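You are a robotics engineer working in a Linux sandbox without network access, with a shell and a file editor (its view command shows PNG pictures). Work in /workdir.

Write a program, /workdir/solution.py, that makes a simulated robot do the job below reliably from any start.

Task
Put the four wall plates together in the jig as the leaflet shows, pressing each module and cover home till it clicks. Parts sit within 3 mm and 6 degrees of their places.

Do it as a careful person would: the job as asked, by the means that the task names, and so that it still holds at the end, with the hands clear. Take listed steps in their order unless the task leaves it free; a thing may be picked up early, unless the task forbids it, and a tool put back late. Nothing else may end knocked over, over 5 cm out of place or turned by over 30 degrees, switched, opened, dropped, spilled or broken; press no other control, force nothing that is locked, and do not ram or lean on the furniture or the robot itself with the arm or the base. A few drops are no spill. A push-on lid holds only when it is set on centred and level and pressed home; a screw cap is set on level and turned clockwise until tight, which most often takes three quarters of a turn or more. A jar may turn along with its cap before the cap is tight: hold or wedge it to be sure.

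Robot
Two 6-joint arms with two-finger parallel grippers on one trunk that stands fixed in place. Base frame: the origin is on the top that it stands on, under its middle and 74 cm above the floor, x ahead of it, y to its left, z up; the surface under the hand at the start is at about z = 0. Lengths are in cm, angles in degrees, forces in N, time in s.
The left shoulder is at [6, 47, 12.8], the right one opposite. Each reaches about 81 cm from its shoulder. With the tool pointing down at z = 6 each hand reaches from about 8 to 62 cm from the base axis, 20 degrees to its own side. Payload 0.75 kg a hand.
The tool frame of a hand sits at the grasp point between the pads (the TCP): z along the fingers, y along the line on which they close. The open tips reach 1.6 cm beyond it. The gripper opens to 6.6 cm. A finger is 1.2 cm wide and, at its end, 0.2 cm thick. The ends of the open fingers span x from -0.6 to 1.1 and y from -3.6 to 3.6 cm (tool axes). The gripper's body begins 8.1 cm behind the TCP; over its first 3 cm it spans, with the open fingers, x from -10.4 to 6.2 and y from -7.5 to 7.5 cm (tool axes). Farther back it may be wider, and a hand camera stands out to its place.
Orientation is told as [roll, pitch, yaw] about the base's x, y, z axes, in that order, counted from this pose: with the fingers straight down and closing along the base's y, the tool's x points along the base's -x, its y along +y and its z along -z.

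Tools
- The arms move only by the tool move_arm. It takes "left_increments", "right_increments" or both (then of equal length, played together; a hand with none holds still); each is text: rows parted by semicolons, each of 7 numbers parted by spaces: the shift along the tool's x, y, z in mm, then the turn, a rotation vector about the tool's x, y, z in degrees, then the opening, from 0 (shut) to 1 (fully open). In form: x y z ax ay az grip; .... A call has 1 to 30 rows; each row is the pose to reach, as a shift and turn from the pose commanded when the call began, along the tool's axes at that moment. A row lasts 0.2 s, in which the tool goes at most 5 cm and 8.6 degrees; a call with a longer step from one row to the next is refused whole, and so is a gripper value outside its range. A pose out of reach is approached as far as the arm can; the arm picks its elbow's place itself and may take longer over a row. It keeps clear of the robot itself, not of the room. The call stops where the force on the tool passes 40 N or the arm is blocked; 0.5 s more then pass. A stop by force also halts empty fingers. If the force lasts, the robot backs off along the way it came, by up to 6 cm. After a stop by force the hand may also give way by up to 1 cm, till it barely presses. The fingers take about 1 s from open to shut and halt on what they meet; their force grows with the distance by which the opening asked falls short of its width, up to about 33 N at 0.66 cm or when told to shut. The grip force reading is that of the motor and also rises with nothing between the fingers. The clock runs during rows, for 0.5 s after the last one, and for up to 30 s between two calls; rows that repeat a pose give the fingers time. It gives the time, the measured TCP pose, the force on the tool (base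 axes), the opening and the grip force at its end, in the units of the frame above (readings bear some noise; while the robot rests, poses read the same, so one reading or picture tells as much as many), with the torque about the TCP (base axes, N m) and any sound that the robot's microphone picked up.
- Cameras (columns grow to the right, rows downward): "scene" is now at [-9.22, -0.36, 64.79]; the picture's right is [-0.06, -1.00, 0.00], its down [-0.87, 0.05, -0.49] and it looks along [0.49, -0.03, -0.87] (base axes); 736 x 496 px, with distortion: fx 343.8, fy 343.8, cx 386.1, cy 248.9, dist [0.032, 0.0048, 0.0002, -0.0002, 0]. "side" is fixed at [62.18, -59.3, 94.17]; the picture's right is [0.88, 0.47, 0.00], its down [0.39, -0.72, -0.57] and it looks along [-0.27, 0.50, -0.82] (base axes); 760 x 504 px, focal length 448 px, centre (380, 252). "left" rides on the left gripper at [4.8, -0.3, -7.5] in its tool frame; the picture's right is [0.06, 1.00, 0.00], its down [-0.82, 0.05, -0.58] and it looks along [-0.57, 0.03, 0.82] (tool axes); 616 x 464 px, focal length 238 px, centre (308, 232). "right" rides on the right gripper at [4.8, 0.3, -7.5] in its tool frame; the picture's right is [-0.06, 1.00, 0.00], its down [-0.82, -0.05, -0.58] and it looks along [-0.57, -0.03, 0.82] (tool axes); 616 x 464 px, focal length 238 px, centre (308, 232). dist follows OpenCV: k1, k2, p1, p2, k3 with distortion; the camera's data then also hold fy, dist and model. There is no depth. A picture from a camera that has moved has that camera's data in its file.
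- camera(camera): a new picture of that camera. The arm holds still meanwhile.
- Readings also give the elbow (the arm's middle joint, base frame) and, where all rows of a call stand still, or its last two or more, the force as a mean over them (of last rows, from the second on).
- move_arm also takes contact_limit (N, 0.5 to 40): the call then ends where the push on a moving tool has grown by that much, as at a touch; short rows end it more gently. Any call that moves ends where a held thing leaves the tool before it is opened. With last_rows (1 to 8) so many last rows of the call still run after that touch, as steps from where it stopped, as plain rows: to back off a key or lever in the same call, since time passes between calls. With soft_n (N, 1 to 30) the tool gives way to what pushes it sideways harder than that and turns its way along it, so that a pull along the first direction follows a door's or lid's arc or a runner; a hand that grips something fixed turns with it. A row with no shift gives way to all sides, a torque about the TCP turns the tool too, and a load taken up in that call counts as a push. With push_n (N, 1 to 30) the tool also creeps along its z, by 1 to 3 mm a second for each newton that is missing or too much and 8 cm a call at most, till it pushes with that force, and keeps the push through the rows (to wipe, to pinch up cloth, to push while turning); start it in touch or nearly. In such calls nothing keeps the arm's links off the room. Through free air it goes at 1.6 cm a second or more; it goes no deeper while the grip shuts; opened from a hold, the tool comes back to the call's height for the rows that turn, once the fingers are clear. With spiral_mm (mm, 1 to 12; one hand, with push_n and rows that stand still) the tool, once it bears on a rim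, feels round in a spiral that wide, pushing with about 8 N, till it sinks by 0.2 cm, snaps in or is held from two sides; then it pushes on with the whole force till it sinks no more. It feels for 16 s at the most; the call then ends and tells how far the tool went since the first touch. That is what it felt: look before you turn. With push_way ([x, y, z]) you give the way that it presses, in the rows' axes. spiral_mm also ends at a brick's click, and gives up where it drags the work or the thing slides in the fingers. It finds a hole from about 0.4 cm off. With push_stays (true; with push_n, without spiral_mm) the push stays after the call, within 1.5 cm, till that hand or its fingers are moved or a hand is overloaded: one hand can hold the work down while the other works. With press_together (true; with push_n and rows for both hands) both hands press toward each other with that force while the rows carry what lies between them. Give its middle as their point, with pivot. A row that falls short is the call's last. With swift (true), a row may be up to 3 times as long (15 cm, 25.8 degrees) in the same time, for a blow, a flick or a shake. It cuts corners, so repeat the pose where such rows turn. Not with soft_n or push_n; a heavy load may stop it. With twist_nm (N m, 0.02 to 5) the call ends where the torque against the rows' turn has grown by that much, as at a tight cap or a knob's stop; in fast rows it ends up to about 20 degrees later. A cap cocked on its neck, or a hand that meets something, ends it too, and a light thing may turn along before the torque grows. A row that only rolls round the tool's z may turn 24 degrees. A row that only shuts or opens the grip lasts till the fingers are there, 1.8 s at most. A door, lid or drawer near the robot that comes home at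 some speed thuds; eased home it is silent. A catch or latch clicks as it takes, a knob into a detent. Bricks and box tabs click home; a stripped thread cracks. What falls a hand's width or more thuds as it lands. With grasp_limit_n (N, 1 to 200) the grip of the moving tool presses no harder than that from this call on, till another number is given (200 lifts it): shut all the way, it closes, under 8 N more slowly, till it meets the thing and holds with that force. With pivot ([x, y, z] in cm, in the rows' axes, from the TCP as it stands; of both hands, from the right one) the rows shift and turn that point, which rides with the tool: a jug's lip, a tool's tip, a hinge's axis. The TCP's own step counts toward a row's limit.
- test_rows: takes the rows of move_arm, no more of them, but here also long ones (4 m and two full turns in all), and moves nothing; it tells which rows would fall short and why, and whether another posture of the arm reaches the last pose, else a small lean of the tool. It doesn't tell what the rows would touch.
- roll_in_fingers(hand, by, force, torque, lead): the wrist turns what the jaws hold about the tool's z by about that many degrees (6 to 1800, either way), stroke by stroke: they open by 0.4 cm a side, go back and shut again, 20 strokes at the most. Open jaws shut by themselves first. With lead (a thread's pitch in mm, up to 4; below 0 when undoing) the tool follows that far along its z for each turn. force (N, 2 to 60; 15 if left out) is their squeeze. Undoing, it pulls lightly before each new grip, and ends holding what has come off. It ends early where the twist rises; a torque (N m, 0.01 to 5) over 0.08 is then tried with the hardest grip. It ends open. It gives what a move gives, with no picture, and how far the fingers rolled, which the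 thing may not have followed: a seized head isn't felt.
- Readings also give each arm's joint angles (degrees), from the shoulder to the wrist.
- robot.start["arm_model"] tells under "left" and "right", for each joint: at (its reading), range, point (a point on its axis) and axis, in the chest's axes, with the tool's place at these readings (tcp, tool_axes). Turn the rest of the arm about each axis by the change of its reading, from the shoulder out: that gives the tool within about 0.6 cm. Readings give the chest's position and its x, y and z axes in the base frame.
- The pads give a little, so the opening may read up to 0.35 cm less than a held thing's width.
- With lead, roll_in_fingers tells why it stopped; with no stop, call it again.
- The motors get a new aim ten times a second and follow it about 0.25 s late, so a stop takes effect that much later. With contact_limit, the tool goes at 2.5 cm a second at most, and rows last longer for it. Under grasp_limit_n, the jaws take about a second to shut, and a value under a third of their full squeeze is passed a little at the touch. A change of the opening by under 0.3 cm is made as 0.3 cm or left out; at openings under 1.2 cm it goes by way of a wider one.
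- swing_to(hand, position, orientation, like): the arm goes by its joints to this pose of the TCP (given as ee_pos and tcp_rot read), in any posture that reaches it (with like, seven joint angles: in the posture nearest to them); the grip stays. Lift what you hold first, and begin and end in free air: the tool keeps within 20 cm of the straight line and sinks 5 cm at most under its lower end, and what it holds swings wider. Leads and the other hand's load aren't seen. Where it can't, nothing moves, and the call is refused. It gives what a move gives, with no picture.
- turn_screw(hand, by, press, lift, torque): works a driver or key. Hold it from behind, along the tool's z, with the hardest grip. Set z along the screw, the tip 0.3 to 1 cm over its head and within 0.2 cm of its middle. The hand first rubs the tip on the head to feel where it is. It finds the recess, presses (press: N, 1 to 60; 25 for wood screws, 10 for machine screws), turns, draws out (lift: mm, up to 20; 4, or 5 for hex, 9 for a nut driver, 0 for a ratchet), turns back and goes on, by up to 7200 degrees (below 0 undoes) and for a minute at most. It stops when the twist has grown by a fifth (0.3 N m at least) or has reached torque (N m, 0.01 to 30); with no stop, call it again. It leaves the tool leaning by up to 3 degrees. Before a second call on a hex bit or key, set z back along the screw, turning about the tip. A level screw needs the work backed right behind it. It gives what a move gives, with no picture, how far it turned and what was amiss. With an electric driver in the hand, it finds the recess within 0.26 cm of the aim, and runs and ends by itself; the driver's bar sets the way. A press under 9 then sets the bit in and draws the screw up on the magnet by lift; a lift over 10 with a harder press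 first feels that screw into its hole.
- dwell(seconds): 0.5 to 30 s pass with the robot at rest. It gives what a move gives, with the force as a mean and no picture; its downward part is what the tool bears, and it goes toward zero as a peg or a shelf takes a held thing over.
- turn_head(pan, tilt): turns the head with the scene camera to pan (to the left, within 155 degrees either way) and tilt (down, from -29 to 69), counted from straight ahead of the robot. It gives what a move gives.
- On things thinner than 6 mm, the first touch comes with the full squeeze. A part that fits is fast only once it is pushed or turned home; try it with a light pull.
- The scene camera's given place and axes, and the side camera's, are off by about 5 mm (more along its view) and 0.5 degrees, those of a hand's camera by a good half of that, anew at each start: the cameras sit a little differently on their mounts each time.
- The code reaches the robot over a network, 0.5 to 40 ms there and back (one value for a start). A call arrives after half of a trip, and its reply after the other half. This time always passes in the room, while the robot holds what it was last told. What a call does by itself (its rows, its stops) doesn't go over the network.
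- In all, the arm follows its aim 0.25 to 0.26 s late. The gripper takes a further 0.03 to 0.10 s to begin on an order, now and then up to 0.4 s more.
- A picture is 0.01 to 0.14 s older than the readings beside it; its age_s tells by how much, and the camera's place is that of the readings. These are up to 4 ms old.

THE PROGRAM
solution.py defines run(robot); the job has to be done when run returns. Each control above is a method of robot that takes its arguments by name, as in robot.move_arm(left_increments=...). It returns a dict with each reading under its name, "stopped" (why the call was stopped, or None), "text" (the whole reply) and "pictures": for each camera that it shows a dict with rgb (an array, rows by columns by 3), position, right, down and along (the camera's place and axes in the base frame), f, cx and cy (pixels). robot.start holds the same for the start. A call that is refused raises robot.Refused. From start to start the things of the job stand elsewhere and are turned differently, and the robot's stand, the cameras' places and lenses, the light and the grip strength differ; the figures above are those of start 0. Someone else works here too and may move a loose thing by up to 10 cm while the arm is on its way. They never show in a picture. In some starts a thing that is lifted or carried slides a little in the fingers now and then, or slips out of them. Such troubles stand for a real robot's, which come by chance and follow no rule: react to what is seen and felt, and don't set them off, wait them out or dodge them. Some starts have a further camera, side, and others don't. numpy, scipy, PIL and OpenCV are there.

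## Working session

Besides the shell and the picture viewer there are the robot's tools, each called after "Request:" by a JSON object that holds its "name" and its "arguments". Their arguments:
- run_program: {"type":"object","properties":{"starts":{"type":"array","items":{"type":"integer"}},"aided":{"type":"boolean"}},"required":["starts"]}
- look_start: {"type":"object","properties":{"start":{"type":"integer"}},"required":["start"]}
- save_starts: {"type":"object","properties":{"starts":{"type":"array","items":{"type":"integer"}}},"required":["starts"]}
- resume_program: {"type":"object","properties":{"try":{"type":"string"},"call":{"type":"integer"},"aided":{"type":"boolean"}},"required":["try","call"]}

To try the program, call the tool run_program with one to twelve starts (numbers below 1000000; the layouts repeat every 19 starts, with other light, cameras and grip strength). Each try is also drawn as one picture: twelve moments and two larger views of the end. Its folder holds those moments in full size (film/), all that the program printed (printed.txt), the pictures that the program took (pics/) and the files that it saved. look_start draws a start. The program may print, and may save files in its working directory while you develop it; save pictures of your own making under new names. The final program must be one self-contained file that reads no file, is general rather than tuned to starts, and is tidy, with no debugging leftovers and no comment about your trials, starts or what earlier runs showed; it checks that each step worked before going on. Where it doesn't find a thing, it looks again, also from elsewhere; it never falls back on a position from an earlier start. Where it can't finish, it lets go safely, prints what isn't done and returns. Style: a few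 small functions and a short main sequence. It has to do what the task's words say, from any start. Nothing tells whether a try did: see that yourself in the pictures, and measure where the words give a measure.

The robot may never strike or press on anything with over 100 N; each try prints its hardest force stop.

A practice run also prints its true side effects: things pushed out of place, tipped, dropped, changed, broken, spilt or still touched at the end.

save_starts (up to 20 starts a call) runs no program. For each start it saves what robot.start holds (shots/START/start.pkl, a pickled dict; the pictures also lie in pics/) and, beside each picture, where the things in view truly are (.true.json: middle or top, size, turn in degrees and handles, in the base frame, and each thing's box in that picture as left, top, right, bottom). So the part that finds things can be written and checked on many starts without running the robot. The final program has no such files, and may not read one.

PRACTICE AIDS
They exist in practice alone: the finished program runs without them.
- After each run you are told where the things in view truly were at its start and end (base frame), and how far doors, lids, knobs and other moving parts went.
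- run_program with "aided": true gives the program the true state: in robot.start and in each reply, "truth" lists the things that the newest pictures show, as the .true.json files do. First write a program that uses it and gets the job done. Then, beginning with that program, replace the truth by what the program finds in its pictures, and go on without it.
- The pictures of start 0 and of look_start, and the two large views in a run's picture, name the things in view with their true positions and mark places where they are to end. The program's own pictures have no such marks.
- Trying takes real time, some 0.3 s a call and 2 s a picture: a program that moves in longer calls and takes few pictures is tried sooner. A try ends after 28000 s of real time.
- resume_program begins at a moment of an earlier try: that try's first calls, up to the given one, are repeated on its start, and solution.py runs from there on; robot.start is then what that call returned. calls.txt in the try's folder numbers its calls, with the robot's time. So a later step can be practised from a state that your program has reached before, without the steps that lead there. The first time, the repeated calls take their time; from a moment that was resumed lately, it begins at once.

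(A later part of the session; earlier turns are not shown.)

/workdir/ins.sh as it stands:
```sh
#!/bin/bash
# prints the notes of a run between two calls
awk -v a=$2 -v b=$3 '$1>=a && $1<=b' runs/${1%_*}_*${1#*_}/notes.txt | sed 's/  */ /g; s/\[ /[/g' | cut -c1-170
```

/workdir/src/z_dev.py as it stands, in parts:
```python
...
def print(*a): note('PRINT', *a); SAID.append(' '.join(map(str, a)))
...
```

Request:
{"name": "run_program", "arguments": {"starts": [2109,2111,2112,2113,2114,2117,2119,2123,2110,2116,2121,2125], "aided": true}}

```text
start 2109: the program ran to its end; ended at 1416 s after 947 calls; force stops 0; side effects: none; picture: runs/011_start2109/film.png
truly, at the start (base frame, cm): grey module frame middle [27.1, 39.8, 1.0], turned 131.0 degrees; orange module frame middle [39.8, 28.4, 1.0], turned 176.0 degrees; teal module frame middle [28.2, 27.9, 1.0], turned -57.0 degrees; purple module frame middle [46.5, 37.7, 1.0], turned -88.0 degrees; white switch module middle [42.3, -10.0, 1.1], turned 72.0 degrees; red bell module middle [46.4, -20.4, 1.1], turned -168.0 degrees; white switch module middle [47.5, 26.1, 1.1], turned 1.0 degrees; white cover plate middle [45.9, -48.2, 1.3], turned -91.0 degrees; yellow dimmer module middle [14.1, 8.6, 1.1], turned -21.0 degrees; black socket module middle [47.5, 3.0, 1.1], turned -178.0 degrees; yellow dimmer module middle [47.4, -29.5, 1.1], turned -115.0 degrees; green cover plate middle [33.5, -32.9, 1.5], turned 148.0 degrees; black socket module middle [43.5, 48.5, 1.1], turned 34.0 degrees; white switch module middle [46.0, 12.7, 1.1], turned -39.0 degrees; black socket module middle [36.9, 19.5, 1.1], turned -178.0 degrees; blue cover plate middle [46.5, -40.7, 1.8], turned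 -90.0 degrees
truly, at the end (base frame, cm): grey module frame middle [30.0, 11.2, 2.2], turned -90.0 degrees; orange module frame middle [30.1, 2.7, 2.2], turned 90.0 degrees; teal module frame middle [30.0, -5.8, 2.2], turned -90.0 degrees; purple module frame middle [30.0, -14.2, 2.2], turned 90.0 degrees; white switch module middle [30.0, -5.8, 2.8], turned -90.0 degrees; red bell module middle [30.0, 11.2, 2.8], turned 90.0 degrees; white switch module middle [27.7, 11.1, 2.8], turned 90.0 degrees; white cover plate middle [30.0, 11.2, 3.1], turned 90.0 degrees; yellow dimmer module middle [32.4, 2.7, 3.1], turned 90.0 degrees; black socket module middle [30.1, 2.7, 2.6], turned -90.0 degrees; yellow dimmer module middle [27.8, 2.6, 3.1], turned 90.0 degrees; green cover plate middle [30.1, 2.7, 3.1], turned -90.0 degrees; black socket module middle [27.7, -5.8, 2.6], turned -90.0 degrees; white switch module middle [32.3, 11.1, 2.8], turned 90.0 degrees; black socket module middle [30.0, -14.2, 2.7], turned -91.0 degrees; blue cover plate middle [30.0, -5.8, 3.1], turned -90.0 degrees
1 prints; All four wall plates are together. | seated 20 calls 947 sim 1416 real 1871 cpu 118

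start 2111: the program ran to its end; ended at 1414 s after 924 calls; force stops 0; side effects: none; picture: runs/011_start2111/film.png
truly, at the start (base frame, cm): grey module frame middle [27.7, 34.2, 1.0], turned 63.0 degrees; orange module frame middle [44.7, 24.9, 1.0], turned 13.0 degrees; teal module frame middle [21.6, 23.0, 1.0], turned 78.0 degrees; purple module frame middle [47.4, 42.3, 1.0], turned 80.0 degrees; white switch module middle [47.4, -26.3, 1.1], turned -143.0 degrees; red bell module middle [17.0, -22.9, 1.1], turned 50.0 degrees; white switch module middle [16.6, 12.7, 1.1], turned -169.0 degrees; white cover plate middle [46.3, -34.4, 1.8], turned -90.0 degrees; yellow dimmer module middle [36.1, -26.2, 1.1], turned 83.0 degrees; black socket module middle [39.6, -3.9, 1.1], turned -157.0 degrees; yellow dimmer module middle [30.2, -28.4, 1.1], turned -11.0 degrees; green cover plate middle [31.5, -36.5, 1.8], turned -90.0 degrees; black socket module middle [40.6, -12.3, 1.1], turned -38.0 degrees; white switch module middle [41.8, 14.8, 1.1], turned 102.0 degrees; black socket module middle [37.2, 36.2, 1.1], turned 24.0 degrees; blue cover plate middle [42.8, -47.0, 1.8], turned -38.0 degrees
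truly, at the end (base frame, cm): grey module frame middle [30.1, 6.3, 2.2], turned 90.0 degrees; orange module frame middle [30.1, -2.2, 2.2], turned 90.0 degrees; teal module frame middle [29.9, -10.7, 2.2], turned -90.0 degrees; purple module frame middle [30.1, -19.2, 2.2], turned -90.0 degrees; white switch module middle [27.8, -19.1, 2.8], turned 90.0 degrees; red bell module middle [30.1, 6.3, 2.9], turned 90.0 degrees; white switch module middle [27.8, 6.3, 2.8], turned 90.0 degrees; white cover plate middle [30.1, 6.3, 3.1], turned 90.0 degrees; yellow dimmer module middle [32.4, -2.2, 3.1], turned -90.0 degrees; black socket module middle [30.1, -2.2, 2.6], turned 90.0 degrees; yellow dimmer module middle [27.8, -2.2, 3.1], turned -90.0 degrees; green cover plate middle [30.1, -2.2, 3.1], turned 90.0 degrees; black socket module middle [32.2, -10.7, 2.6], turned 90.0 degrees; white switch module middle [32.4, 6.3, 2.8], turned -90.0 degrees; black socket module middle [27.6, -10.7, 2.6], turned 90.0 degrees; blue cover plate middle [29.9, -10.7, 3.1], turned -90.0 degrees
1 prints; All four wall plates are together. | seated 20 calls 924 sim 1414 real 1921 cpu 144

start 2112: the program ran to its end; ended at 1373 s after 920 calls; force stops 0; side effects: none; picture: runs/011_start2112/film.png
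truly, at the start (base frame, cm): grey module frame middle [23.6, 51.9, 1.0], turned 150.0 degrees; orange module frame middle [41.1, 33.5, 1.0], turned -1.0 degrees; teal module frame middle [14.2, 30.2, 1.0], turned -7.0 degrees; purple module frame middle [47.2, 50.4, 1.0], turned -162.0 degrees; white switch module middle [48.6, 15.2, 1.1], turned -25.0 degrees; red bell module middle [30.4, -31.4, 1.1], turned -128.0 degrees; white switch module middle [47.1, 22.4, 1.1], turned 69.0 degrees; white cover plate middle [46.5, -26.5, 1.8], turned -90.0 degrees; yellow dimmer module middle [43.0, -2.8, 1.1], turned 105.0 degrees; black socket module middle [25.6, 40.0, 1.1], turned 25.0 degrees; yellow dimmer module middle [49.2, 1.9, 1.1], turned 3.0 degrees; green cover plate middle [17.8, -18.2, 0.6], turned 116.0 degrees; black socket module middle [39.1, 51.9, 1.1], turned -118.0 degrees; white switch module middle [32.4, 27.3, 1.1], turned -3.0 degrees; black socket module middle [25.5, 28.7, 1.1], turned 49.0 degrees; blue cover plate middle [39.1, -44.1, 1.2], turned 157.0 degrees
truly, at the end (base frame, cm): grey module frame middle [30.1, 16.2, 2.2], turned 90.0 degrees; orange module frame middle [30.0, 7.7, 2.2], turned -90.0 degrees; teal module frame middle [30.1, -0.8, 2.2], turned 90.0 degrees; purple module frame middle [30.0, -9.3, 2.2], turned -90.0 degrees; white switch module middle [30.1, -0.8, 2.8], turned -90.0 degrees; red bell module middle [30.1, 16.1, 2.8], turned 90.0 degrees; white switch module middle [27.7, -9.3, 2.8], turned -90.0 degrees; white cover plate middle [30.1, 16.2, 3.1], turned 90.0 degrees; yellow dimmer module middle [32.3, 7.7, 3.1], turned 90.0 degrees; black socket module middle [30.0, -9.3, 2.6], turned 90.0 degrees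; yellow dimmer module middle [27.7, 7.7, 3.1], turned 91.0 degrees; green cover plate middle [30.0, 7.7, 3.1], turned -90.0 degrees; black socket module middle [27.8, -0.8, 2.6], turned -90.0 degrees; white switch module middle [27.8, 16.1, 2.8], turned 90.0 degrees; black socket module middle [30.0, 7.6, 2.7], turned -90.0 degrees; blue cover plate middle [30.1, -0.8, 3.1], turned 90.0 degrees
1 prints; All four wall plates are together. | seated 20 calls 920 sim 1373 real 1909 cpu 104

start 2113: the program ran to its end; ended at 1431 s after 934 calls; force stops 0; side effects: none; picture: runs/011_start2113/film.png
truly, at the start (base frame, cm): grey module frame middle [29.3, 36.1, 1.0], turned 85.0 degrees; orange module frame middle [46.5, 18.2, 1.0], turned -155.0 degrees; teal module frame middle [29.3, 21.7, 1.0], turned 4.0 degrees; purple module frame middle [42.6, 32.9, 1.0], turned 149.0 degrees; white switch module middle [42.6, -11.6, 1.1], turned -158.0 degrees; red bell module middle [47.2, -26.2, 1.1], turned 2.0 degrees; white switch module middle [37.5, 12.8, 1.1], turned 90.0 degrees; white cover plate middle [46.5, -37.5, 1.8], turned -94.0 degrees; yellow dimmer module middle [36.1, -27.0, 1.1], turned -169.0 degrees; black socket module middle [40.4, 3.3, 1.1], turned 57.0 degrees; yellow dimmer module middle [41.7, -19.9, 1.1], turned 54.0 degrees; green cover plate middle [25.5, -35.2, 1.6], turned 109.0 degrees; black socket module middle [18.7, 7.1, 1.1], turned 65.0 degrees; white switch module middle [19.2, 16.4, 1.1], turned -126.0 degrees; black socket module middle [36.7, 21.5, 1.1], turned 135.0 degrees; blue cover plate middle [46.2, -50.0, 1.8], turned 134.0 degrees
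truly, at the end (base frame, cm): grey module frame middle [29.9, 6.2, 2.2], turned -90.0 degrees; orange module frame middle [30.1, -2.2, 2.2], turned -90.0 degrees; teal module frame middle [30.1, -10.8, 2.2], turned -90.0 degrees; purple module frame middle [30.1, -19.2, 2.2], turned 90.0 degrees; white switch module middle [32.4, -19.1, 2.8], turned -90.0 degrees; red bell module middle [29.9, 6.2, 2.8], turned 90.0 degrees; white switch module middle [32.2, 6.2, 2.8], turned 90.0 degrees; white cover plate middle [29.9, 6.2, 3.1], turned 90.0 degrees; yellow dimmer module middle [27.8, -2.2, 3.1], turned 90.0 degrees; black socket module middle [32.4, -10.7, 2.6], turned -90.0 degrees; yellow dimmer module middle [32.4, -2.2, 3.1], turned 90.0 degrees; green cover plate middle [30.1, -2.2, 3.1], turned 90.0 degrees; black socket module middle [30.1, -2.2, 2.6], turned 90.0 degrees; white switch module middle [27.6, 6.1, 2.8], turned 90.0 degrees; black socket module middle [27.8, -10.7, 2.6], turned -90.0 degrees; blue cover plate middle [30.1, -10.8, 3.1], turned -90.0 degrees
2 prints; Trying again: the teal is not where it was.; All four wall plates are together. | seated 20 calls 934 sim 1431 real 2030 cpu 123

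start 2114: the program ran to its end; ended at 1299 s after 884 calls; force stops 0; side effects: none; picture: runs/011_start2114/film.png
truly, at the start (base frame, cm): grey module frame middle [17.2, 31.3, 1.0], turned 30.0 degrees; orange module frame middle [40.9, 18.5, 1.0], turned -2.0 degrees; teal module frame middle [31.2, 16.9, 1.0], turned -2.0 degrees; purple module frame middle [39.8, 31.3, 1.0], turned 46.0 degrees; white switch module middle [40.2, -27.8, 1.1], turned 77.0 degrees; red bell module middle [42.1, -57.0, 1.1], turned -156.0 degrees; white switch module middle [28.3, 26.5, 1.1], turned 75.0 degrees; white cover plate middle [46.5, -36.5, 1.8], turned -90.0 degrees; yellow dimmer module middle [49.1, -24.6, 1.1], turned -42.0 degrees; black socket module middle [48.7, 6.5, 1.1], turned 8.0 degrees; yellow dimmer module middle [19.3, -30.6, 1.1], turned -140.0 degrees; green cover plate middle [34.8, -48.9, 1.2], turned -177.0 degrees; black socket module middle [16.3, 15.7, 1.1], turned 156.0 degrees; white switch module middle [48.4, -8.6, 1.1], turned 15.0 degrees; black socket module middle [35.5, 40.9, 1.1], turned 172.0 degrees; blue cover plate middle [46.6, -44.4, 1.8], turned -88.0 degrees
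truly, at the end (base frame, cm): grey module frame middle [30.1, 6.2, 2.2], turned 90.0 degrees; orange module frame middle [30.1, -2.3, 2.2], turned 91.0 degrees; teal module frame middle [30.0, -10.8, 2.2], turned -90.0 degrees; purple module frame middle [30.0, -19.3, 2.2], turned -90.0 degrees; white switch module middle [32.3, -19.3, 2.8], turned 90.0 degrees; red bell module middle [30.1, 6.3, 2.8], turned -90.0 degrees; white switch module middle [27.8, 6.3, 2.8], turned 90.0 degrees; white cover plate middle [30.1, 6.2, 3.1], turned -90.0 degrees; yellow dimmer module middle [32.4, -2.2, 3.1], turned -90.0 degrees; black socket module middle [30.1, -2.3, 2.6], turned -90.0 degrees; yellow dimmer module middle [27.8, -2.3, 3.1], turned -89.0 degrees; green cover plate middle [30.1, -2.3, 3.1], turned -89.0 degrees; black socket module middle [30.0, -19.3, 2.7], turned 91.0 degrees; white switch module middle [30.0, -10.8, 2.8], turned 90.0 degrees; black socket module middle [27.7, -10.9, 2.6], turned 90.0 degrees; blue cover plate middle [30.0, -10.8, 3.1], turned -90.0 degrees
1 prints; All four wall plates are together. | seated 20 calls 884 sim 1299 real 1728 cpu 103

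start 2117: the program ran to its end; ended at 1369 s after 924 calls; force stops 0; side effects: none; picture: runs/011_start2117/film.png
truly, at the start (base frame, cm): grey module frame middle [12.9, 28.2, 1.0], turned -90.0 degrees; orange module frame middle [47.1, 22.4, 1.0], turned -90.0 degrees; teal module frame middle [13.2, 11.3, 1.0], turned -145.0 degrees; purple module frame middle [32.9, 38.8, 1.0], turned 31.0 degrees; white switch module middle [48.6, -16.9, 1.1], turned -80.0 degrees; red bell module middle [44.4, -58.0, 1.1], turned -47.0 degrees; white switch module middle [38.7, 14.7, 1.1], turned -60.0 degrees; white cover plate middle [46.3, -28.7, 1.2], turned -170.0 degrees; yellow dimmer module middle [36.7, -27.1, 1.1], turned -177.0 degrees; black socket module middle [38.8, -3.4, 1.1], turned 83.0 degrees; yellow dimmer module middle [40.2, -16.4, 1.1], turned -27.0 degrees; green cover plate middle [14.7, -25.9, 0.6], turned 74.0 degrees; black socket module middle [48.5, 12.4, 1.1], turned -115.0 degrees; white switch module middle [49.6, 4.4, 1.7], turned -86.0 degrees; black socket module middle [31.2, 20.9, 1.1], turned -115.0 degrees; blue cover plate middle [46.5, -45.7, 1.8], turned -90.0 degrees
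truly, at the end (base frame, cm): grey module frame middle [30.0, 6.2, 2.2], turned -90.0 degrees; orange module frame middle [29.9, -2.2, 2.2], turned 90.0 degrees; teal module frame middle [29.9, -10.8, 2.2], turned -90.0 degrees; purple module frame middle [30.1, -19.2, 2.2], turned -90.0 degrees; white switch module middle [32.4, -19.1, 2.8], turned 91.0 degrees; red bell module middle [30.0, 6.2, 2.8], turned 90.0 degrees; white switch module middle [27.7, 6.2, 2.8], turned -90.0 degrees; white cover plate middle [30.0, 6.2, 3.1], turned -90.0 degrees; yellow dimmer module middle [27.6, -2.2, 3.1], turned 91.0 degrees; black socket module middle [29.9, -2.2, 2.6], turned 90.0 degrees; yellow dimmer module middle [32.2, -2.2, 3.1], turned -90.0 degrees; green cover plate middle [29.9, -2.2, 3.1], turned -90.0 degrees; black socket module middle [30.1, -19.2, 2.7], turned 91.0 degrees; white switch module middle [27.8, -19.2, 2.8], turned 90.0 degrees; black socket module middle [27.6, -10.8, 2.6], turned 90.0 degrees; blue cover plate middle [29.9, -10.8, 3.1], turned -90.0 degrees
1 prints; All four wall plates are together. | seated 20 calls 924 sim 1369 real 1890 cpu 97

start 2119: the program ran to its end; ended at 1349 s after 894 calls; force stops 0; side effects: none; picture: runs/011_start2119/film.png
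truly, at the start (base frame, cm): grey module frame middle [22.9, 37.0, 1.0], turned -62.0 degrees; orange module frame middle [37.8, 43.6, 1.0], turned 107.0 degrees; teal module frame middle [23.4, 24.5, 1.0], turned 139.0 degrees; purple module frame middle [45.4, 27.1, 1.0], turned -122.0 degrees; white switch module middle [39.8, -14.2, 1.1], turned 54.0 degrees; red bell module middle [40.7, -6.0, 1.1], turned 86.0 degrees; white switch module middle [44.0, 9.6, 1.1], turned 109.0 degrees; white cover plate middle [46.4, -30.5, 1.8], turned -92.0 degrees; yellow dimmer module middle [34.3, -22.7, 1.1], turned 7.0 degrees; black socket module middle [18.3, -19.8, 1.1], turned 112.0 degrees; yellow dimmer module middle [18.1, -29.9, 1.1], turned 94.0 degrees; green cover plate middle [21.8, -36.5, 1.3], turned -91.0 degrees; black socket module middle [40.7, 0.4, 1.1], turned 80.0 degrees; white switch module middle [33.5, 26.4, 1.1], turned -177.0 degrees; black socket module middle [49.1, 46.3, 1.1], turned 94.0 degrees; blue cover plate middle [46.5, -41.8, 1.8], turned 84.0 degrees
truly, at the end (base frame, cm): grey module frame middle [30.0, 11.2, 2.2], turned -90.0 degrees; orange module frame middle [30.1, 2.8, 2.2], turned -90.0 degrees; teal module frame middle [30.0, -5.7, 2.2], turned 90.0 degrees; purple module frame middle [30.0, -14.2, 2.2], turned 90.0 degrees; white switch module middle [32.3, -14.1, 2.9], turned -90.0 degrees; red bell module middle [30.0, 11.2, 2.8], turned -90.0 degrees; white switch module middle [32.3, 11.2, 2.8], turned 90.0 degrees; white cover plate middle [30.0, 11.2, 3.1], turned -91.0 degrees; yellow dimmer module middle [32.4, 2.7, 3.1], turned 90.0 degrees; black socket module middle [30.0, -14.1, 2.6], turned 90.0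 degrees; yellow dimmer module middle [27.8, 2.8, 3.1], turned 90.0 degrees; green cover plate middle [30.1, 2.8, 3.1], turned 90.0 degrees; black socket module middle [32.3, -5.7, 2.6], turned -90.0 degrees; white switch module middle [27.7, 11.3, 2.8], turned 90.0 degrees; black socket module middle [27.7, -5.7, 2.6], turned -90.0 degrees; blue cover plate middle [30.0, -5.7, 3.1], turned 90.0 degrees
3 prints; Trying again: the orange is not where it was.; Trying again: the white is not seen in the fingers.; All four wall plates are together. | seated 20 calls 894 sim 1349 real 1832 cpu 146

start 2123: the program ran to its end; ended at 1452 s after 954 calls; force stops 0; side effects: none; picture: runs/011_start2123/film.png
truly, at the start (base frame, cm): grey module frame middle [32.4, 44.3, 1.0], turned -92.0 degrees; orange module frame middle [47.0, 24.2, 1.0], turned -90.0 degrees; teal module frame middle [35.7, 18.1, 1.0], turned -153.0 degrees; purple module frame middle [39.3, 34.1, 1.0], turned -28.0 degrees; white switch module middle [48.9, -22.8, 1.1], turned 78.0 degrees; red bell module middle [40.2, -26.0, 1.1], turned 137.0 degrees; white switch module middle [40.9, -17.9, 1.1], turned 108.0 degrees; white cover plate middle [46.5, -36.5, 1.8], turned -90.0 degrees; yellow dimmer module middle [47.7, 13.8, 1.1], turned 87.0 degrees; black socket module middle [13.1, 11.8, 1.1], turned -30.0 degrees; yellow dimmer module middle [17.2, -26.2, 1.1], turned 178.0 degrees; green cover plate middle [29.4, -35.8, 1.8], turned 55.0 degrees; black socket module middle [26.7, 34.7, 1.1], turned -179.0 degrees; white switch module middle [21.9, 25.1, 1.1], turned -5.0 degrees; black socket module middle [47.8, 45.3, 1.1], turned 31.0 degrees; blue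 cover plate middle [40.0, -50.3, 1.8], turned -49.0 degrees
truly, at the end (base frame, cm): grey module frame middle [30.0, 6.3, 2.2], turned -90.0 degrees; orange module frame middle [30.1, -2.3, 2.2], turned 90.0 degrees; teal module frame middle [30.0, -10.7, 2.2], turned 90.0 degrees; purple module frame middle [30.0, -19.3, 2.2], turned -90.0 degrees; white switch module middle [27.7, -19.3, 2.8], turned 90.0 degrees; red bell module middle [30.0, 6.2, 2.8], turned -91.0 degrees; white switch module middle [32.3, -19.2, 2.8], turned -90.0 degrees; white cover plate middle [30.0, 6.3, 3.1], turned 89.0 degrees; yellow dimmer module middle [32.4, -2.3, 3.1], turned -90.0 degrees; black socket module middle [30.1, -2.2, 2.6], turned 90.0 degrees; yellow dimmer module middle [27.8, -2.2, 3.1], turned 91.0 degrees; green cover plate middle [30.1, -2.3, 3.1], turned -90.0 degrees; black socket module middle [30.0, -19.2, 2.7], turned -90.0 degrees; white switch module middle [27.7, 6.3, 2.8], turned -90.0 degrees; black socket module middle [27.7, -10.7, 2.6], turned -90.0 degrees; blue cover plate middle [30.0, -10.7, 3.1], turned -90.0 degrees
1 prints; All four wall plates are together. | seated 20 calls 954 sim 1452 real 2043 cpu 124

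start 2110: the program ran to its end; ended at 1781 s after 1037 calls; force stops 0; side effects: none; picture: runs/011_start2110/film.png
truly, at the start (base frame, cm): grey module frame middle [20.1, 25.5, 1.0], turned -1.0 degrees; orange module frame middle [46.5, 23.5, 1.0], turned -92.0 degrees; teal module frame middle [31.5, 27.1, 1.0], turned -95.0 degrees; purple module frame middle [35.0, 37.4, 1.0], turned -10.0 degrees; white switch module middle [44.7, 8.7, 1.1], turned -147.0 degrees; red bell module middle [43.6, 2.1, 1.1], turned -26.0 degrees; white switch module middle [17.1, 8.2, 1.1], turned -169.0 degrees; white cover plate middle [41.8, -37.2, 1.8], turned -90.0 degrees; yellow dimmer module middle [45.0, -10.1, 1.1], turned -90.0 degrees; black socket module middle [38.6, -27.0, 1.1], turned 33.0 degrees; yellow dimmer module middle [25.5, -28.4, 1.1], turned -124.0 degrees; green cover plate middle [13.9, -26.3, 0.6], turned -94.0 degrees; black socket module middle [43.6, 15.5, 1.1], turned -4.0 degrees; white switch module middle [32.2, 16.2, 1.1], turned -137.0 degrees; black socket module middle [49.7, 41.3, 1.1], turned 17.0 degrees; blue cover plate middle [46.5, -45.7, 1.8], turned -90.0 degrees
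truly, at the end (base frame, cm): grey module frame middle [30.0, 6.3, 2.2], turned -90.0 degrees; orange module frame middle [30.1, -2.3, 2.2], turned 90.0 degrees; teal module frame middle [30.0, -10.8, 2.2], turned -90.0 degrees; purple module frame middle [30.0, -19.2, 2.2], turned 90.0 degrees; white switch module middle [27.7, -19.1, 2.8], turned -90.0 degrees; red bell module middle [30.0, 6.2, 2.8], turned -90.0 degrees; white switch module middle [27.7, 6.3, 2.8], turned 90.0 degrees; white cover plate middle [30.0, 6.3, 3.1], turned -90.0 degrees; yellow dimmer module middle [32.4, -2.3, 3.1], turned 91.0 degrees; black socket module middle [32.3, -10.8, 2.7], turned 90.0 degrees; yellow dimmer module middle [27.8, -2.3, 3.1], turned -90.0 degrees; green cover plate middle [30.1, -2.3, 3.1], turned 90.0 degrees; black socket module middle [30.1, -2.3, 2.6], turned -90.0 degrees; white switch module middle [32.3, 6.2, 2.8], turned 90.0 degrees; black socket module middle [27.7, -10.8, 2.7], turned 90.0 degrees; blue cover plate middle [30.0, -10.8, 3.1], turned -90.0 degrees
7 prints;  it was.; Trying again: the teal is not where it was.; Trying again: the fingers did not get round the socket.; Trying again: the fingers did not get round the socket.; Trying again: the fingers did not get round the socket.; All four wall plates are together. | seated 20 calls 1037 sim 1781 real 2587 cpu 359

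start 2116: the program ran to its end; ended at 1402 s after 936 calls; force stops 0; side effects: none; picture: runs/011_start2116/film.png
truly, at the start (base frame, cm): grey module frame middle [12.8, 30.5, 1.0], turned 72.0 degrees; orange module frame middle [38.5, 23.5, 1.0], turned -5.0 degrees; teal module frame middle [24.3, 19.2, 1.0], turned 15.0 degrees; purple module frame middle [37.4, 40.9, 1.0], turned -12.0 degrees; white switch module middle [35.2, -28.5, 1.1], turned -84.0 degrees; red bell module middle [49.4, -23.8, 1.1], turned -92.0 degrees; white switch module middle [42.6, 4.1, 1.1], turned 176.0 degrees; white cover plate middle [46.3, -35.9, 1.8], turned -90.0 degrees; yellow dimmer module middle [41.2, -17.3, 2.0], turned -70.0 degrees; black socket module middle [46.7, -10.7, 1.1], turned 148.0 degrees; yellow dimmer module middle [22.2, -31.0, 1.1], turned 88.0 degrees; green cover plate middle [31.5, -36.5, 1.8], turned -90.0 degrees; black socket module middle [47.2, 21.0, 1.1], turned -87.0 degrees; white switch module middle [49.1, -0.7, 1.1], turned 45.0 degrees; black socket module middle [45.3, 12.1, 1.1], turned -59.0 degrees; blue cover plate middle [46.5, -45.0, 1.8], turned -91.0 degrees
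truly, at the end (base frame, cm): grey module frame middle [30.0, 6.2, 2.2], turned 90.0 degrees; orange module frame middle [30.1, -2.3, 2.2], turned 90.0 degrees; teal module frame middle [30.0, -10.7, 2.2], turned -90.0 degrees; purple module frame middle [30.0, -19.2, 2.2], turned -90.0 degrees; white switch module middle [32.3, -19.1, 2.8], turned -90.0 degrees; red bell module middle [30.0, 6.2, 2.8], turned 90.0 degrees; white switch module middle [32.3, 6.2, 2.8], turned 90.0 degrees; white cover plate middle [30.0, 6.2, 3.1], turned -90.0 degrees; yellow dimmer module middle [32.4, -2.2, 3.1], turned 90.0 degrees; black socket module middle [32.3, -10.7, 2.6], turned -90.0 degrees; yellow dimmer module middle [27.8, -2.3, 3.1], turned 90.0 degrees; green cover plate middle [30.1, -2.3, 3.1], turned 90.0 degrees; black socket module middle [27.7, -10.6, 2.6], turned 90.0 degrees; white switch module middle [27.7, 6.2, 2.8], turned 90.0 degrees; black socket module middle [30.1, -2.3, 2.6], turned 90.0 degrees; blue cover plate middle [30.0, -10.7, 3.1], turned -90.0 degrees
1 prints; All four wall plates are together. | seated 20 calls 936 sim 1402 real 1898 cpu 110

start 2121: the program ran to its end; ended at 1468 s after 991 calls; force stops 0; side effects: none; picture: runs/011_start2121/film.png
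truly, at the start (base frame, cm): grey module frame middle [30.0, 34.7, 1.0], turned 108.0 degrees; orange module frame middle [43.1, 30.8, 1.0], turned -89.0 degrees; teal module frame middle [10.0, 13.4, 1.0], turned -125.0 degrees; purple module frame middle [37.9, 49.8, 1.0], turned 79.0 degrees; white switch module middle [45.6, 23.4, 1.1], turned -153.0 degrees; red bell module middle [21.7, -17.1, 1.1], turned 68.0 degrees; white switch module middle [49.8, -5.1, 1.1], turned 77.0 degrees; white cover plate middle [46.8, -28.3, 1.8], turned -90.0 degrees; yellow dimmer module middle [39.8, 5.9, 1.1], turned 5.0 degrees; black socket module middle [48.7, 17.0, 1.1], turned 16.0 degrees; yellow dimmer module middle [42.4, -6.0, 1.1], turned -171.0 degrees; green cover plate middle [23.8, -26.1, 1.4], turned -93.0 degrees; black socket module middle [29.7, 25.8, 1.1], turned -66.0 degrees; white switch module middle [42.1, 39.0, 1.1], turned -55.0 degrees; black socket module middle [41.2, 15.7, 1.1], turned -33.0 degrees; blue cover plate middle [40.4, -45.2, 1.2], turned -9.0 degrees
truly, at the end (base frame, cm): grey module frame middle [30.0, 16.2, 2.2], turned 90.0 degrees; orange module frame middle [30.0, 7.8, 2.2], turned -90.0 degrees; teal module frame middle [30.1, -0.8, 2.2], turned -90.0 degrees; purple module frame middle [30.1, -9.2, 2.2], turned -90.0 degrees; white switch module middle [32.3, 16.2, 2.8], turned 90.0 degrees; red bell module middle [30.0, 16.2, 2.9], turned -89.0 degrees; white switch module middle [27.8, -9.2, 2.8], turned -90.0 degrees; white cover plate middle [30.0, 16.2, 3.1], turned 90.0 degrees; yellow dimmer module middle [32.3, 7.8, 3.1], turned 90.0 degrees; black socket module middle [27.8, -0.8, 2.6], turned -90.0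 degrees; yellow dimmer module middle [27.7, 7.7, 3.1], turned 91.0 degrees; green cover plate middle [30.0, 7.8, 3.1], turned 91.0 degrees; black socket module middle [30.0, 7.8, 2.6], turned -90.0 degrees; white switch module middle [27.7, 16.2, 2.8], turned 90.0 degrees; black socket module middle [32.4, -0.8, 2.6], turned 91.0 degrees; blue cover plate middle [30.1, -0.8, 3.1], turned -90.0 degrees
2 prints; Trying again: the arm was stopped on its way.; All four wall plates are together. | seated 20 calls 991 sim 1468 real 2039 cpu 130

start 2125: the program ran to its end; ended at 1423 s after 943 calls; force stops 0; side effects: none; picture: runs/011_start2125/film.png
truly, at the start (base frame, cm): grey module frame middle [24.8, 48.1, 1.0], turned 62.0 degrees; orange module frame middle [45.8, 31.7, 1.0], turned -90.0 degrees; teal module frame middle [32.2, 36.1, 1.0], turned -86.0 degrees; purple module frame middle [37.4, 45.7, 1.0], turned -65.0 degrees; white switch module middle [49.6, -16.0, 1.1], turned -91.0 degrees; red bell module middle [44.9, -1.6, 1.1], turned 90.0 degrees; white switch module middle [13.7, 21.4, 1.1], turned -75.0 degrees; white cover plate middle [45.1, -28.2, 1.8], turned 154.0 degrees; yellow dimmer module middle [48.0, 9.0, 1.1], turned 132.0 degrees; black socket module middle [23.7, 28.2, 1.1], turned 96.0 degrees; yellow dimmer module middle [14.9, -3.4, 1.1], turned 121.0 degrees; green cover plate middle [24.2, -29.8, 1.5], turned -83.0 degrees; black socket module middle [42.2, 23.5, 1.1], turned 27.0 degrees; white switch module middle [43.7, 16.5, 1.1], turned 115.0 degrees; black socket module middle [41.3, 5.7, 1.1], turned 173.0 degrees; blue cover plate middle [45.3, -47.8, 0.6], turned -89.0 degrees
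truly, at the end (base frame, cm): grey module frame middle [30.1, 16.2, 2.2], turned -90.0 degrees; orange module frame middle [30.1, 7.7, 2.2], turned -90.0 degrees; teal module frame middle [30.0, -0.8, 2.2], turned -90.0 degrees; purple module frame middle [30.0, -9.3, 2.2], turned -90.0 degrees; white switch module middle [27.7, -9.4, 2.8], turned -90.0 degrees; red bell module middle [30.1, 16.1, 2.8], turned 90.0 degrees; white switch module middle [27.8, 16.1, 2.8], turned -90.0 degrees; white cover plate middle [30.1, 16.2, 3.1], turned 90.0 degrees; yellow dimmer module middle [32.4, 7.7, 3.1], turned -90.0 degrees; black socket module middle [27.7, -0.9, 2.6], turned 90.0 degrees; yellow dimmer module middle [27.8, 7.6, 3.1], turned -90.0 degrees; green cover plate middle [30.1, 7.7, 3.1], turned -90.0 degrees; black socket module middle [30.1, 7.6, 2.6], turned -89.0 degrees; white switch module middle [32.4, 16.1, 2.8], turned -90.0 degrees; black socket module middle [32.3, -0.8, 2.6], turned -90.0 degrees; blue cover plate middle [30.0, -0.8, 3.1], turned -90.0 degrees
2 prints; Trying again: the grey is not where it was.; All four wall plates are together. | seated 20 calls 943 sim 1423 real 2022 cpu 130
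```

```bash
cd /workdir; ls runs/011_start2109 runs/011_start2109/film; python3 -c "
import cv2,glob
for f in sorted(glob.glob('runs/011_start2109/film/*'))[-3:]+['runs/011_start2109/film.png']: print(f,cv2.imread(f).shape if f.endswith('png') or f.endswith('jpg') else '')"; grep -H "PRINT Trying\|STOPPED\|REFUSED\|ERROR\|thud" runs/011_*/notes.txt | cut -c15-
```

```text
runs/011_start2109:
calls.txt
film
film.png
log.pkl
notes.pkl
notes.txt
pics
printed.txt
solution.py

runs/011_start2109/film:
00_0s.png
01_64s.png
02_110s.png
03_205s.png
04_369s.png
05_482s.png
06_653s.png
07_778s.png
08_966s.png
09_1217s.png
10_1285s.png
11_1416s.png
runs/011_start2109/film/09_1217s.png (400, 640, 3)
runs/011_start2109/film/10_1285s.png (400, 640, 3)
runs/011_start2109/film/11_1416s.png (400, 640, 3)
runs/011_start2109/film.png (1000, 1280, 3)
2110/notes.txt:76 STOPPED move_arm stopped in row 11 (left hand): the held thing left the tool; the commanded pose is now the measured one
2110/notes.txt:76 PRINT Trying again: the arm was stopped on its way.
2110/notes.txt:106 PRINT Trying again: the teal is not where it was.
2110/notes.txt:115 PRINT Trying again: the teal is not where it was.
2110/notes.txt:560 PRINT Trying again: the fingers did not get round the socket.
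2110/notes.txt:584 PRINT Trying again: the fingers did not get round the socket.
2110/notes.txt:607 PRINT Trying again: the fingers did not get round the socket.
2113/notes.txt:94 PRINT Trying again: the teal is not where it was.
2119/notes.txt:61 PRINT Trying again: the orange is not where it was.
2119/notes.txt:745 PRINT Trying again: the white is not seen in the fingers.
2121/notes.txt:52 STOPPED move_arm stopped in row 10 (left hand): the held thing left the tool; the commanded pose is now the measured one
2121/notes.txt:52 PRINT Trying again: the arm was stopped on its way.
2125/notes.txt:42 PRINT Trying again: the grey is not where it was.
```

```bash
cd /workdir && cat > ends.py <<'E'
import sys,glob,cv2,numpy as np
ims=[]
for d in sorted(glob.glob('/workdir/runs/%s_*'%sys.argv[1])):
    f=sorted(glob.glob(d+'/film/*'))[-1]; im=cv2.imread(f); cv2.putText(im,d[-6:],(5,390),0,.7,(0,0,255),2); ims.append(im)
while len(ims)%3: ims.append(0*ims[0])
cv2.imwrite('/workdir/tmp/e.png',np.vstack([np.hstack(ims[i:i+3]) for i in range(0,len(ims),3)]))
E
python3 ends.py 011; ./ins.sh 011_2110 66 125 | grep -v "slide\|width\|done"; echo; ./ins.sh 011_2121 44 70 | grep -v "width\|done"; echo;  ./ins.sh 011_2119 735 760 | grep -v "width\|done"
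```

```text
66 travel left to [46.69 23.65 4.51] miss [-0.15 0.08 -0.02]
68 plan orange [46.72 23.75 0.95] left cost -1.0 w 5.2 open 6.4 tilt 0 final ()
74 held orange top 5.42 grade 1.76 w 5.08 grasp [-0.09 -0. 0.17 -0.01 0.01 0.16]
76 STOPPED move_arm stopped in row 11 (left hand): the held thing left the tool; the commanded pose is now the measured one
76 SETBACK in travel the arm was stopped on its way
76 SETBACK in insert the arm was stopped on its way
76 PRINT Trying again: the arm was stopped on its way.
80 swing left to [25.65 48. 30.4 ] miss [0.05 -0.01 -0.01]
80 travel left to [25.65 48. 30.4 ] miss [0.05 -0.01 -0.01]
81 survey 19 loose 1 seated t 116.0
82 plan orange [34.18 4.12 4.1 ] left cost 0.0 w 5.2 open 6.4 tilt 0 final ()
83 travel left to [34.18 4.12 7.6 ] miss [0.1 -0.06 0.06]
84 hunt 1 [34.28 4.12 2.96 11.22 -5.45 129.56] grade 1.73
85 plan orange [34.39 3.98 3.95] left cost -0.8 w 5.2 open 6.4 tilt 10 final ()
90 held orange top 9.25 grade 1.82 w 5.08 grasp [-0. -0.01 0.16 -0.03 0.07 0.13]
91 travel left to [30.27 -1.99 5.54] miss [0. 0.03 0.06]
92 held orange top 6.35 grade 1.70 w 5.08 grasp [0.01 -0.01 0.15 -0.1 0.12 0.14]
92 seat ('orange', 1, 0) [0.02 0.02 -0.02 0.08 0.01 0.04]
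94 held orange top 4.49 grade 1.59 w 5.08 grasp [0. -0.01 0.16 -0.09 0.05 0.13]
94 seat ('orange', 1, 0) [0.06 0.01 -0.03 0.1 0.02 -0.06]
98 held orange top 3.28 grade 1.58 w 5.08 grasp [0.01 -0.01 0.15 -0.13 0.08 0.12]
100 ===== ('teal', 2, 0)
101 travel left to [25.65 48. 30.4 ] miss [-0.03 -0.01 -0.1 ]
102 survey 18 loose 2 seated t 146.8
103 plan teal [31.76 27.45 0.93] left cost 0.4 w 5.2 open 6.4 tilt 20 [18. -11.23 0. 0. 0. 60. ] ()
105 travel left to [31.76 27.45 4.43] miss [0.12 0.03 0.06]
106 hunt 1 [31.66 27.32 -0.08 -0.01 0.45 175.28] grade 0.66
106 hunt 17 [31.66 27.32 -0.08 -0.01 0.45 175.28] grade 0.66
106 SETBACK in look_closely the teal is not where it was
106 SETBACK in approach the teal is not where it was
106 PRINT Trying again: the teal is not where it was.
110 travel left to [25.65 48. 30.4 ] miss [0.03 -0.07 0.18]
111 survey 18 loose 2 seated t 172.3
112 plan teal [31.67 27.19 1. ] left cost 0.4 w 5.2 open 6.4 tilt 20 [18. -11.23 0. 0. 0. 60. ] ()
114 travel left to [31.67 27.19 4.51] miss [0.06 0.03 -0.02]
115 hunt 1 [31.66 27.31 -0.08 -0.21 -0.03 -4.68] grade 0.98
115 hunt 17 [31.66 27.31 -0.08 -0.21 -0.03 -4.68] grade 0.98
115 SETBACK in look_closely the teal is not where it was
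115 SETBACK in approach the teal is not where it was
115 PRINT Trying again: the teal is not where it was.
119 travel left to [25.65 48. 30.4 ] miss [-0.01 -0.02 0.08]
120 survey 18 loose 2 seated t 197.4
121 plan teal [31.67 27.19 1. ] left cost 0.4 w 5.2 open 6.4 tilt 20 [18. -11.23 0. 0. 0. 60. ] ()
122 travel left to [31.67 27.19 4.51] miss [-0.04 -0.11 0.18]
124 plan teal [31.72 27.41 0.94] left cost -0.6 w 5.2 open 6.4 tilt 20 [18. -11.23 0. 0. 0. 60. ] ()

44 slide left to [30.05 34.57 2.76] miss [0.27 -0.23 0.2 ] F [-0.7, -0.1, 3.0]
45 slide left to [30.05 34.57 2.76] miss [0. 0.21 -0.04] F [0.2, -1.2, -4.4]
46 slide left to [30.05 34.57 2.76] miss [0.12 0. 0.12] F [5.6, -3.4, -2.9]
47 slide left to [30.05 34.57 1.24] miss [0.21 -0.01 0.11] F [0.2, -0.8, 4.0]
48 slide left to [30.05 34.57 1.24] miss [-0.12 0.07 -0.12] F [-0.5, -1.1, -3.7]
50 slide left to [30.28 34.56 4.9 ] miss [0.05 -0.04 -0.19] F [-0.1, -0.7, -4.7]
51 held grey top 5.65 grade 1.89 w 5.08 grasp [-0.14 0. -0.16 0.07 0.01 0.13]
52 STOPPED move_arm stopped in row 10 (left hand): the held thing left the tool; the commanded pose is now the measured one
52 SETBACK in travel the arm was stopped on its way
52 SETBACK in insert the arm was stopped on its way
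52 PRINT Trying again: the arm was stopped on its way.
54 slide left to [30.15 15.79 10.07] miss [-0.13 0.14 -0.82] F [1.0, 0.6, -4.1]
56 swing left to [25.65 48. 30.4 ] miss [0. -0.02 -0.01]
56 travel left to [25.65 48. 30.4 ] miss [0. -0.02 -0.01]
57 survey 20 loose 0 seated t 75.6
58 plan grey [29.09 15.82 3.3 ] left cost 0.0 w 5.2 open 6.4 tilt 0 final ()
59 travel left to [29.1 15.82 6.81] miss [-0.21 0.29 -0.12]
61 plan grey [29.92 16.06 2.11] left cost -1.0 w 5.2 open 6.4 tilt 0 final ()
62 slide left to [29.92 16.06 3.92] miss [-0.02 -0.16 0.1 ] F [-0.1, -1.1, 2.9]
63 slide left to [29.92 16.06 3.92] miss [-0. -0.1 0.09] F [-4.2, 6.1, -1.8]
64 slide left to [29.92 16.06 2.41] miss [0.1 -0.05 -0.03] F [-0.4, -0.9, 10.2]
66 slide left to [29.84 16.08 5.92] miss [0.02 -0.03 0.08] F [0.5, -0.8, -5.5]
67 held grey top 6.54 grade 1.92 w 5.08 grasp [0.08 0. -0.01 0.07 0.33 0.02]
68 travel left to [29.85 16.08 5.72] miss [-0.02 0.07 0.03]
69 held grey top 6.38 grade 1.91 w 5.08 grasp [0.08 0. -0.01 -0.01 0.32 0.03]
69 seat ('grey', 0, 0) [0.01 0.02 0. -0.01 -0.02 0.02]
70 slide left to [29.86 16.11 4.07] miss [-0.01 -0.08 0.08] F [0.5, 0.0, 3.3]

735 travel right to [25.65 -48. 30.4 ] miss [-0.13 -0.21 -0.07]
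736 survey 4 loose 16 seated t 1083.3
737 plan white [45.9 -30.45 1.69] right cost 0.7 w 6 open 6.6 tilt 30 [43. 5.88 0. 0. 0. 75. ] ()
738 travel right to [45.9 -30.45 4.86] miss [0.02 -0.2 -0.06]
739 hunt 1 [46.07 -30.43 1.1 0.66 -0.87 178.35] grade 1.00
739 hunt 17 [46.07 -30.43 1.1 0.57 0.43 -1.65] grade 1.00
740 plan white [46.07 -30.43 1.7 ] right cost -0.3 w 6 open 6.6 tilt 30 [43. 5.88 0. 0. 0. 75. ] ()
741 slide right to [46.07 -30.43 3.17] miss [0.06 -0.13 0.05] F [0.7, 0.9, 3.4]
742 slide right to [46.07 -30.43 1.35] miss [0.09 -0.01 0.01] F [0.0, 1.6, 3.4]
744 slide right to [46.02 -30.5 4.84] miss [-0.04 0.05 0.1 ] F [0.1, 0.2, -5.8]
745 SETBACK in look_at_held the white is not seen in the fingers
745 SETBACK in take the white is not seen in the fingers
745 PRINT Trying again: the white is not seen in the fingers.
746 slide right to [46.06 -30.55 7.74] miss [-0.01 0.08 0. ] F [0.9, -0.2, -6.2]
748 travel right to [42.98 5.8 2.74] miss [0.13 -0.15 0.11]
749 held white top 3.69 grade 1.18 w 5.92 grasp [0.86 -0. 0.08 -0.32 -29.53 -0.37]
750 slide right to [42.98 5.8 0.24] miss [0.07 -0.21 -0.14] F [0.2, 2.1, 4.8]
751 slide right to [42.98 5.8 0.24] miss [0.07 -0.2 -0.16] F [6.2, 8.9, -2.1]
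753 slide right to [42.93 5.99 3.92] miss [-0.05 -0.02 -0.03] F [3.3, 2.2, -5.7]
754 travel right to [25.65 -48. 30.4 ] miss [0.11 0.05 0.02]
755 survey 4 loose 16 seated t 1138.7
756 plan white [44.37 5.94 0.6 ] left cost 0.3 w 6 open 6.6 tilt 0 final ()
758 travel left to [44.37 5.94 3.71] miss [-0.03 -0.14 -0.03]
759 hunt 1 [43.03 5.86 1.11 -108.66 143.28 -0.06] grade 1.64
759 hunt 17 [43.02 5.87 -0.09 -0.19 -0.21 74.46] grade 1.81
760 plan white [43.02 5.87 0.51] left cost -1.0 w 6 open 6.6 tilt 0 final ()
```

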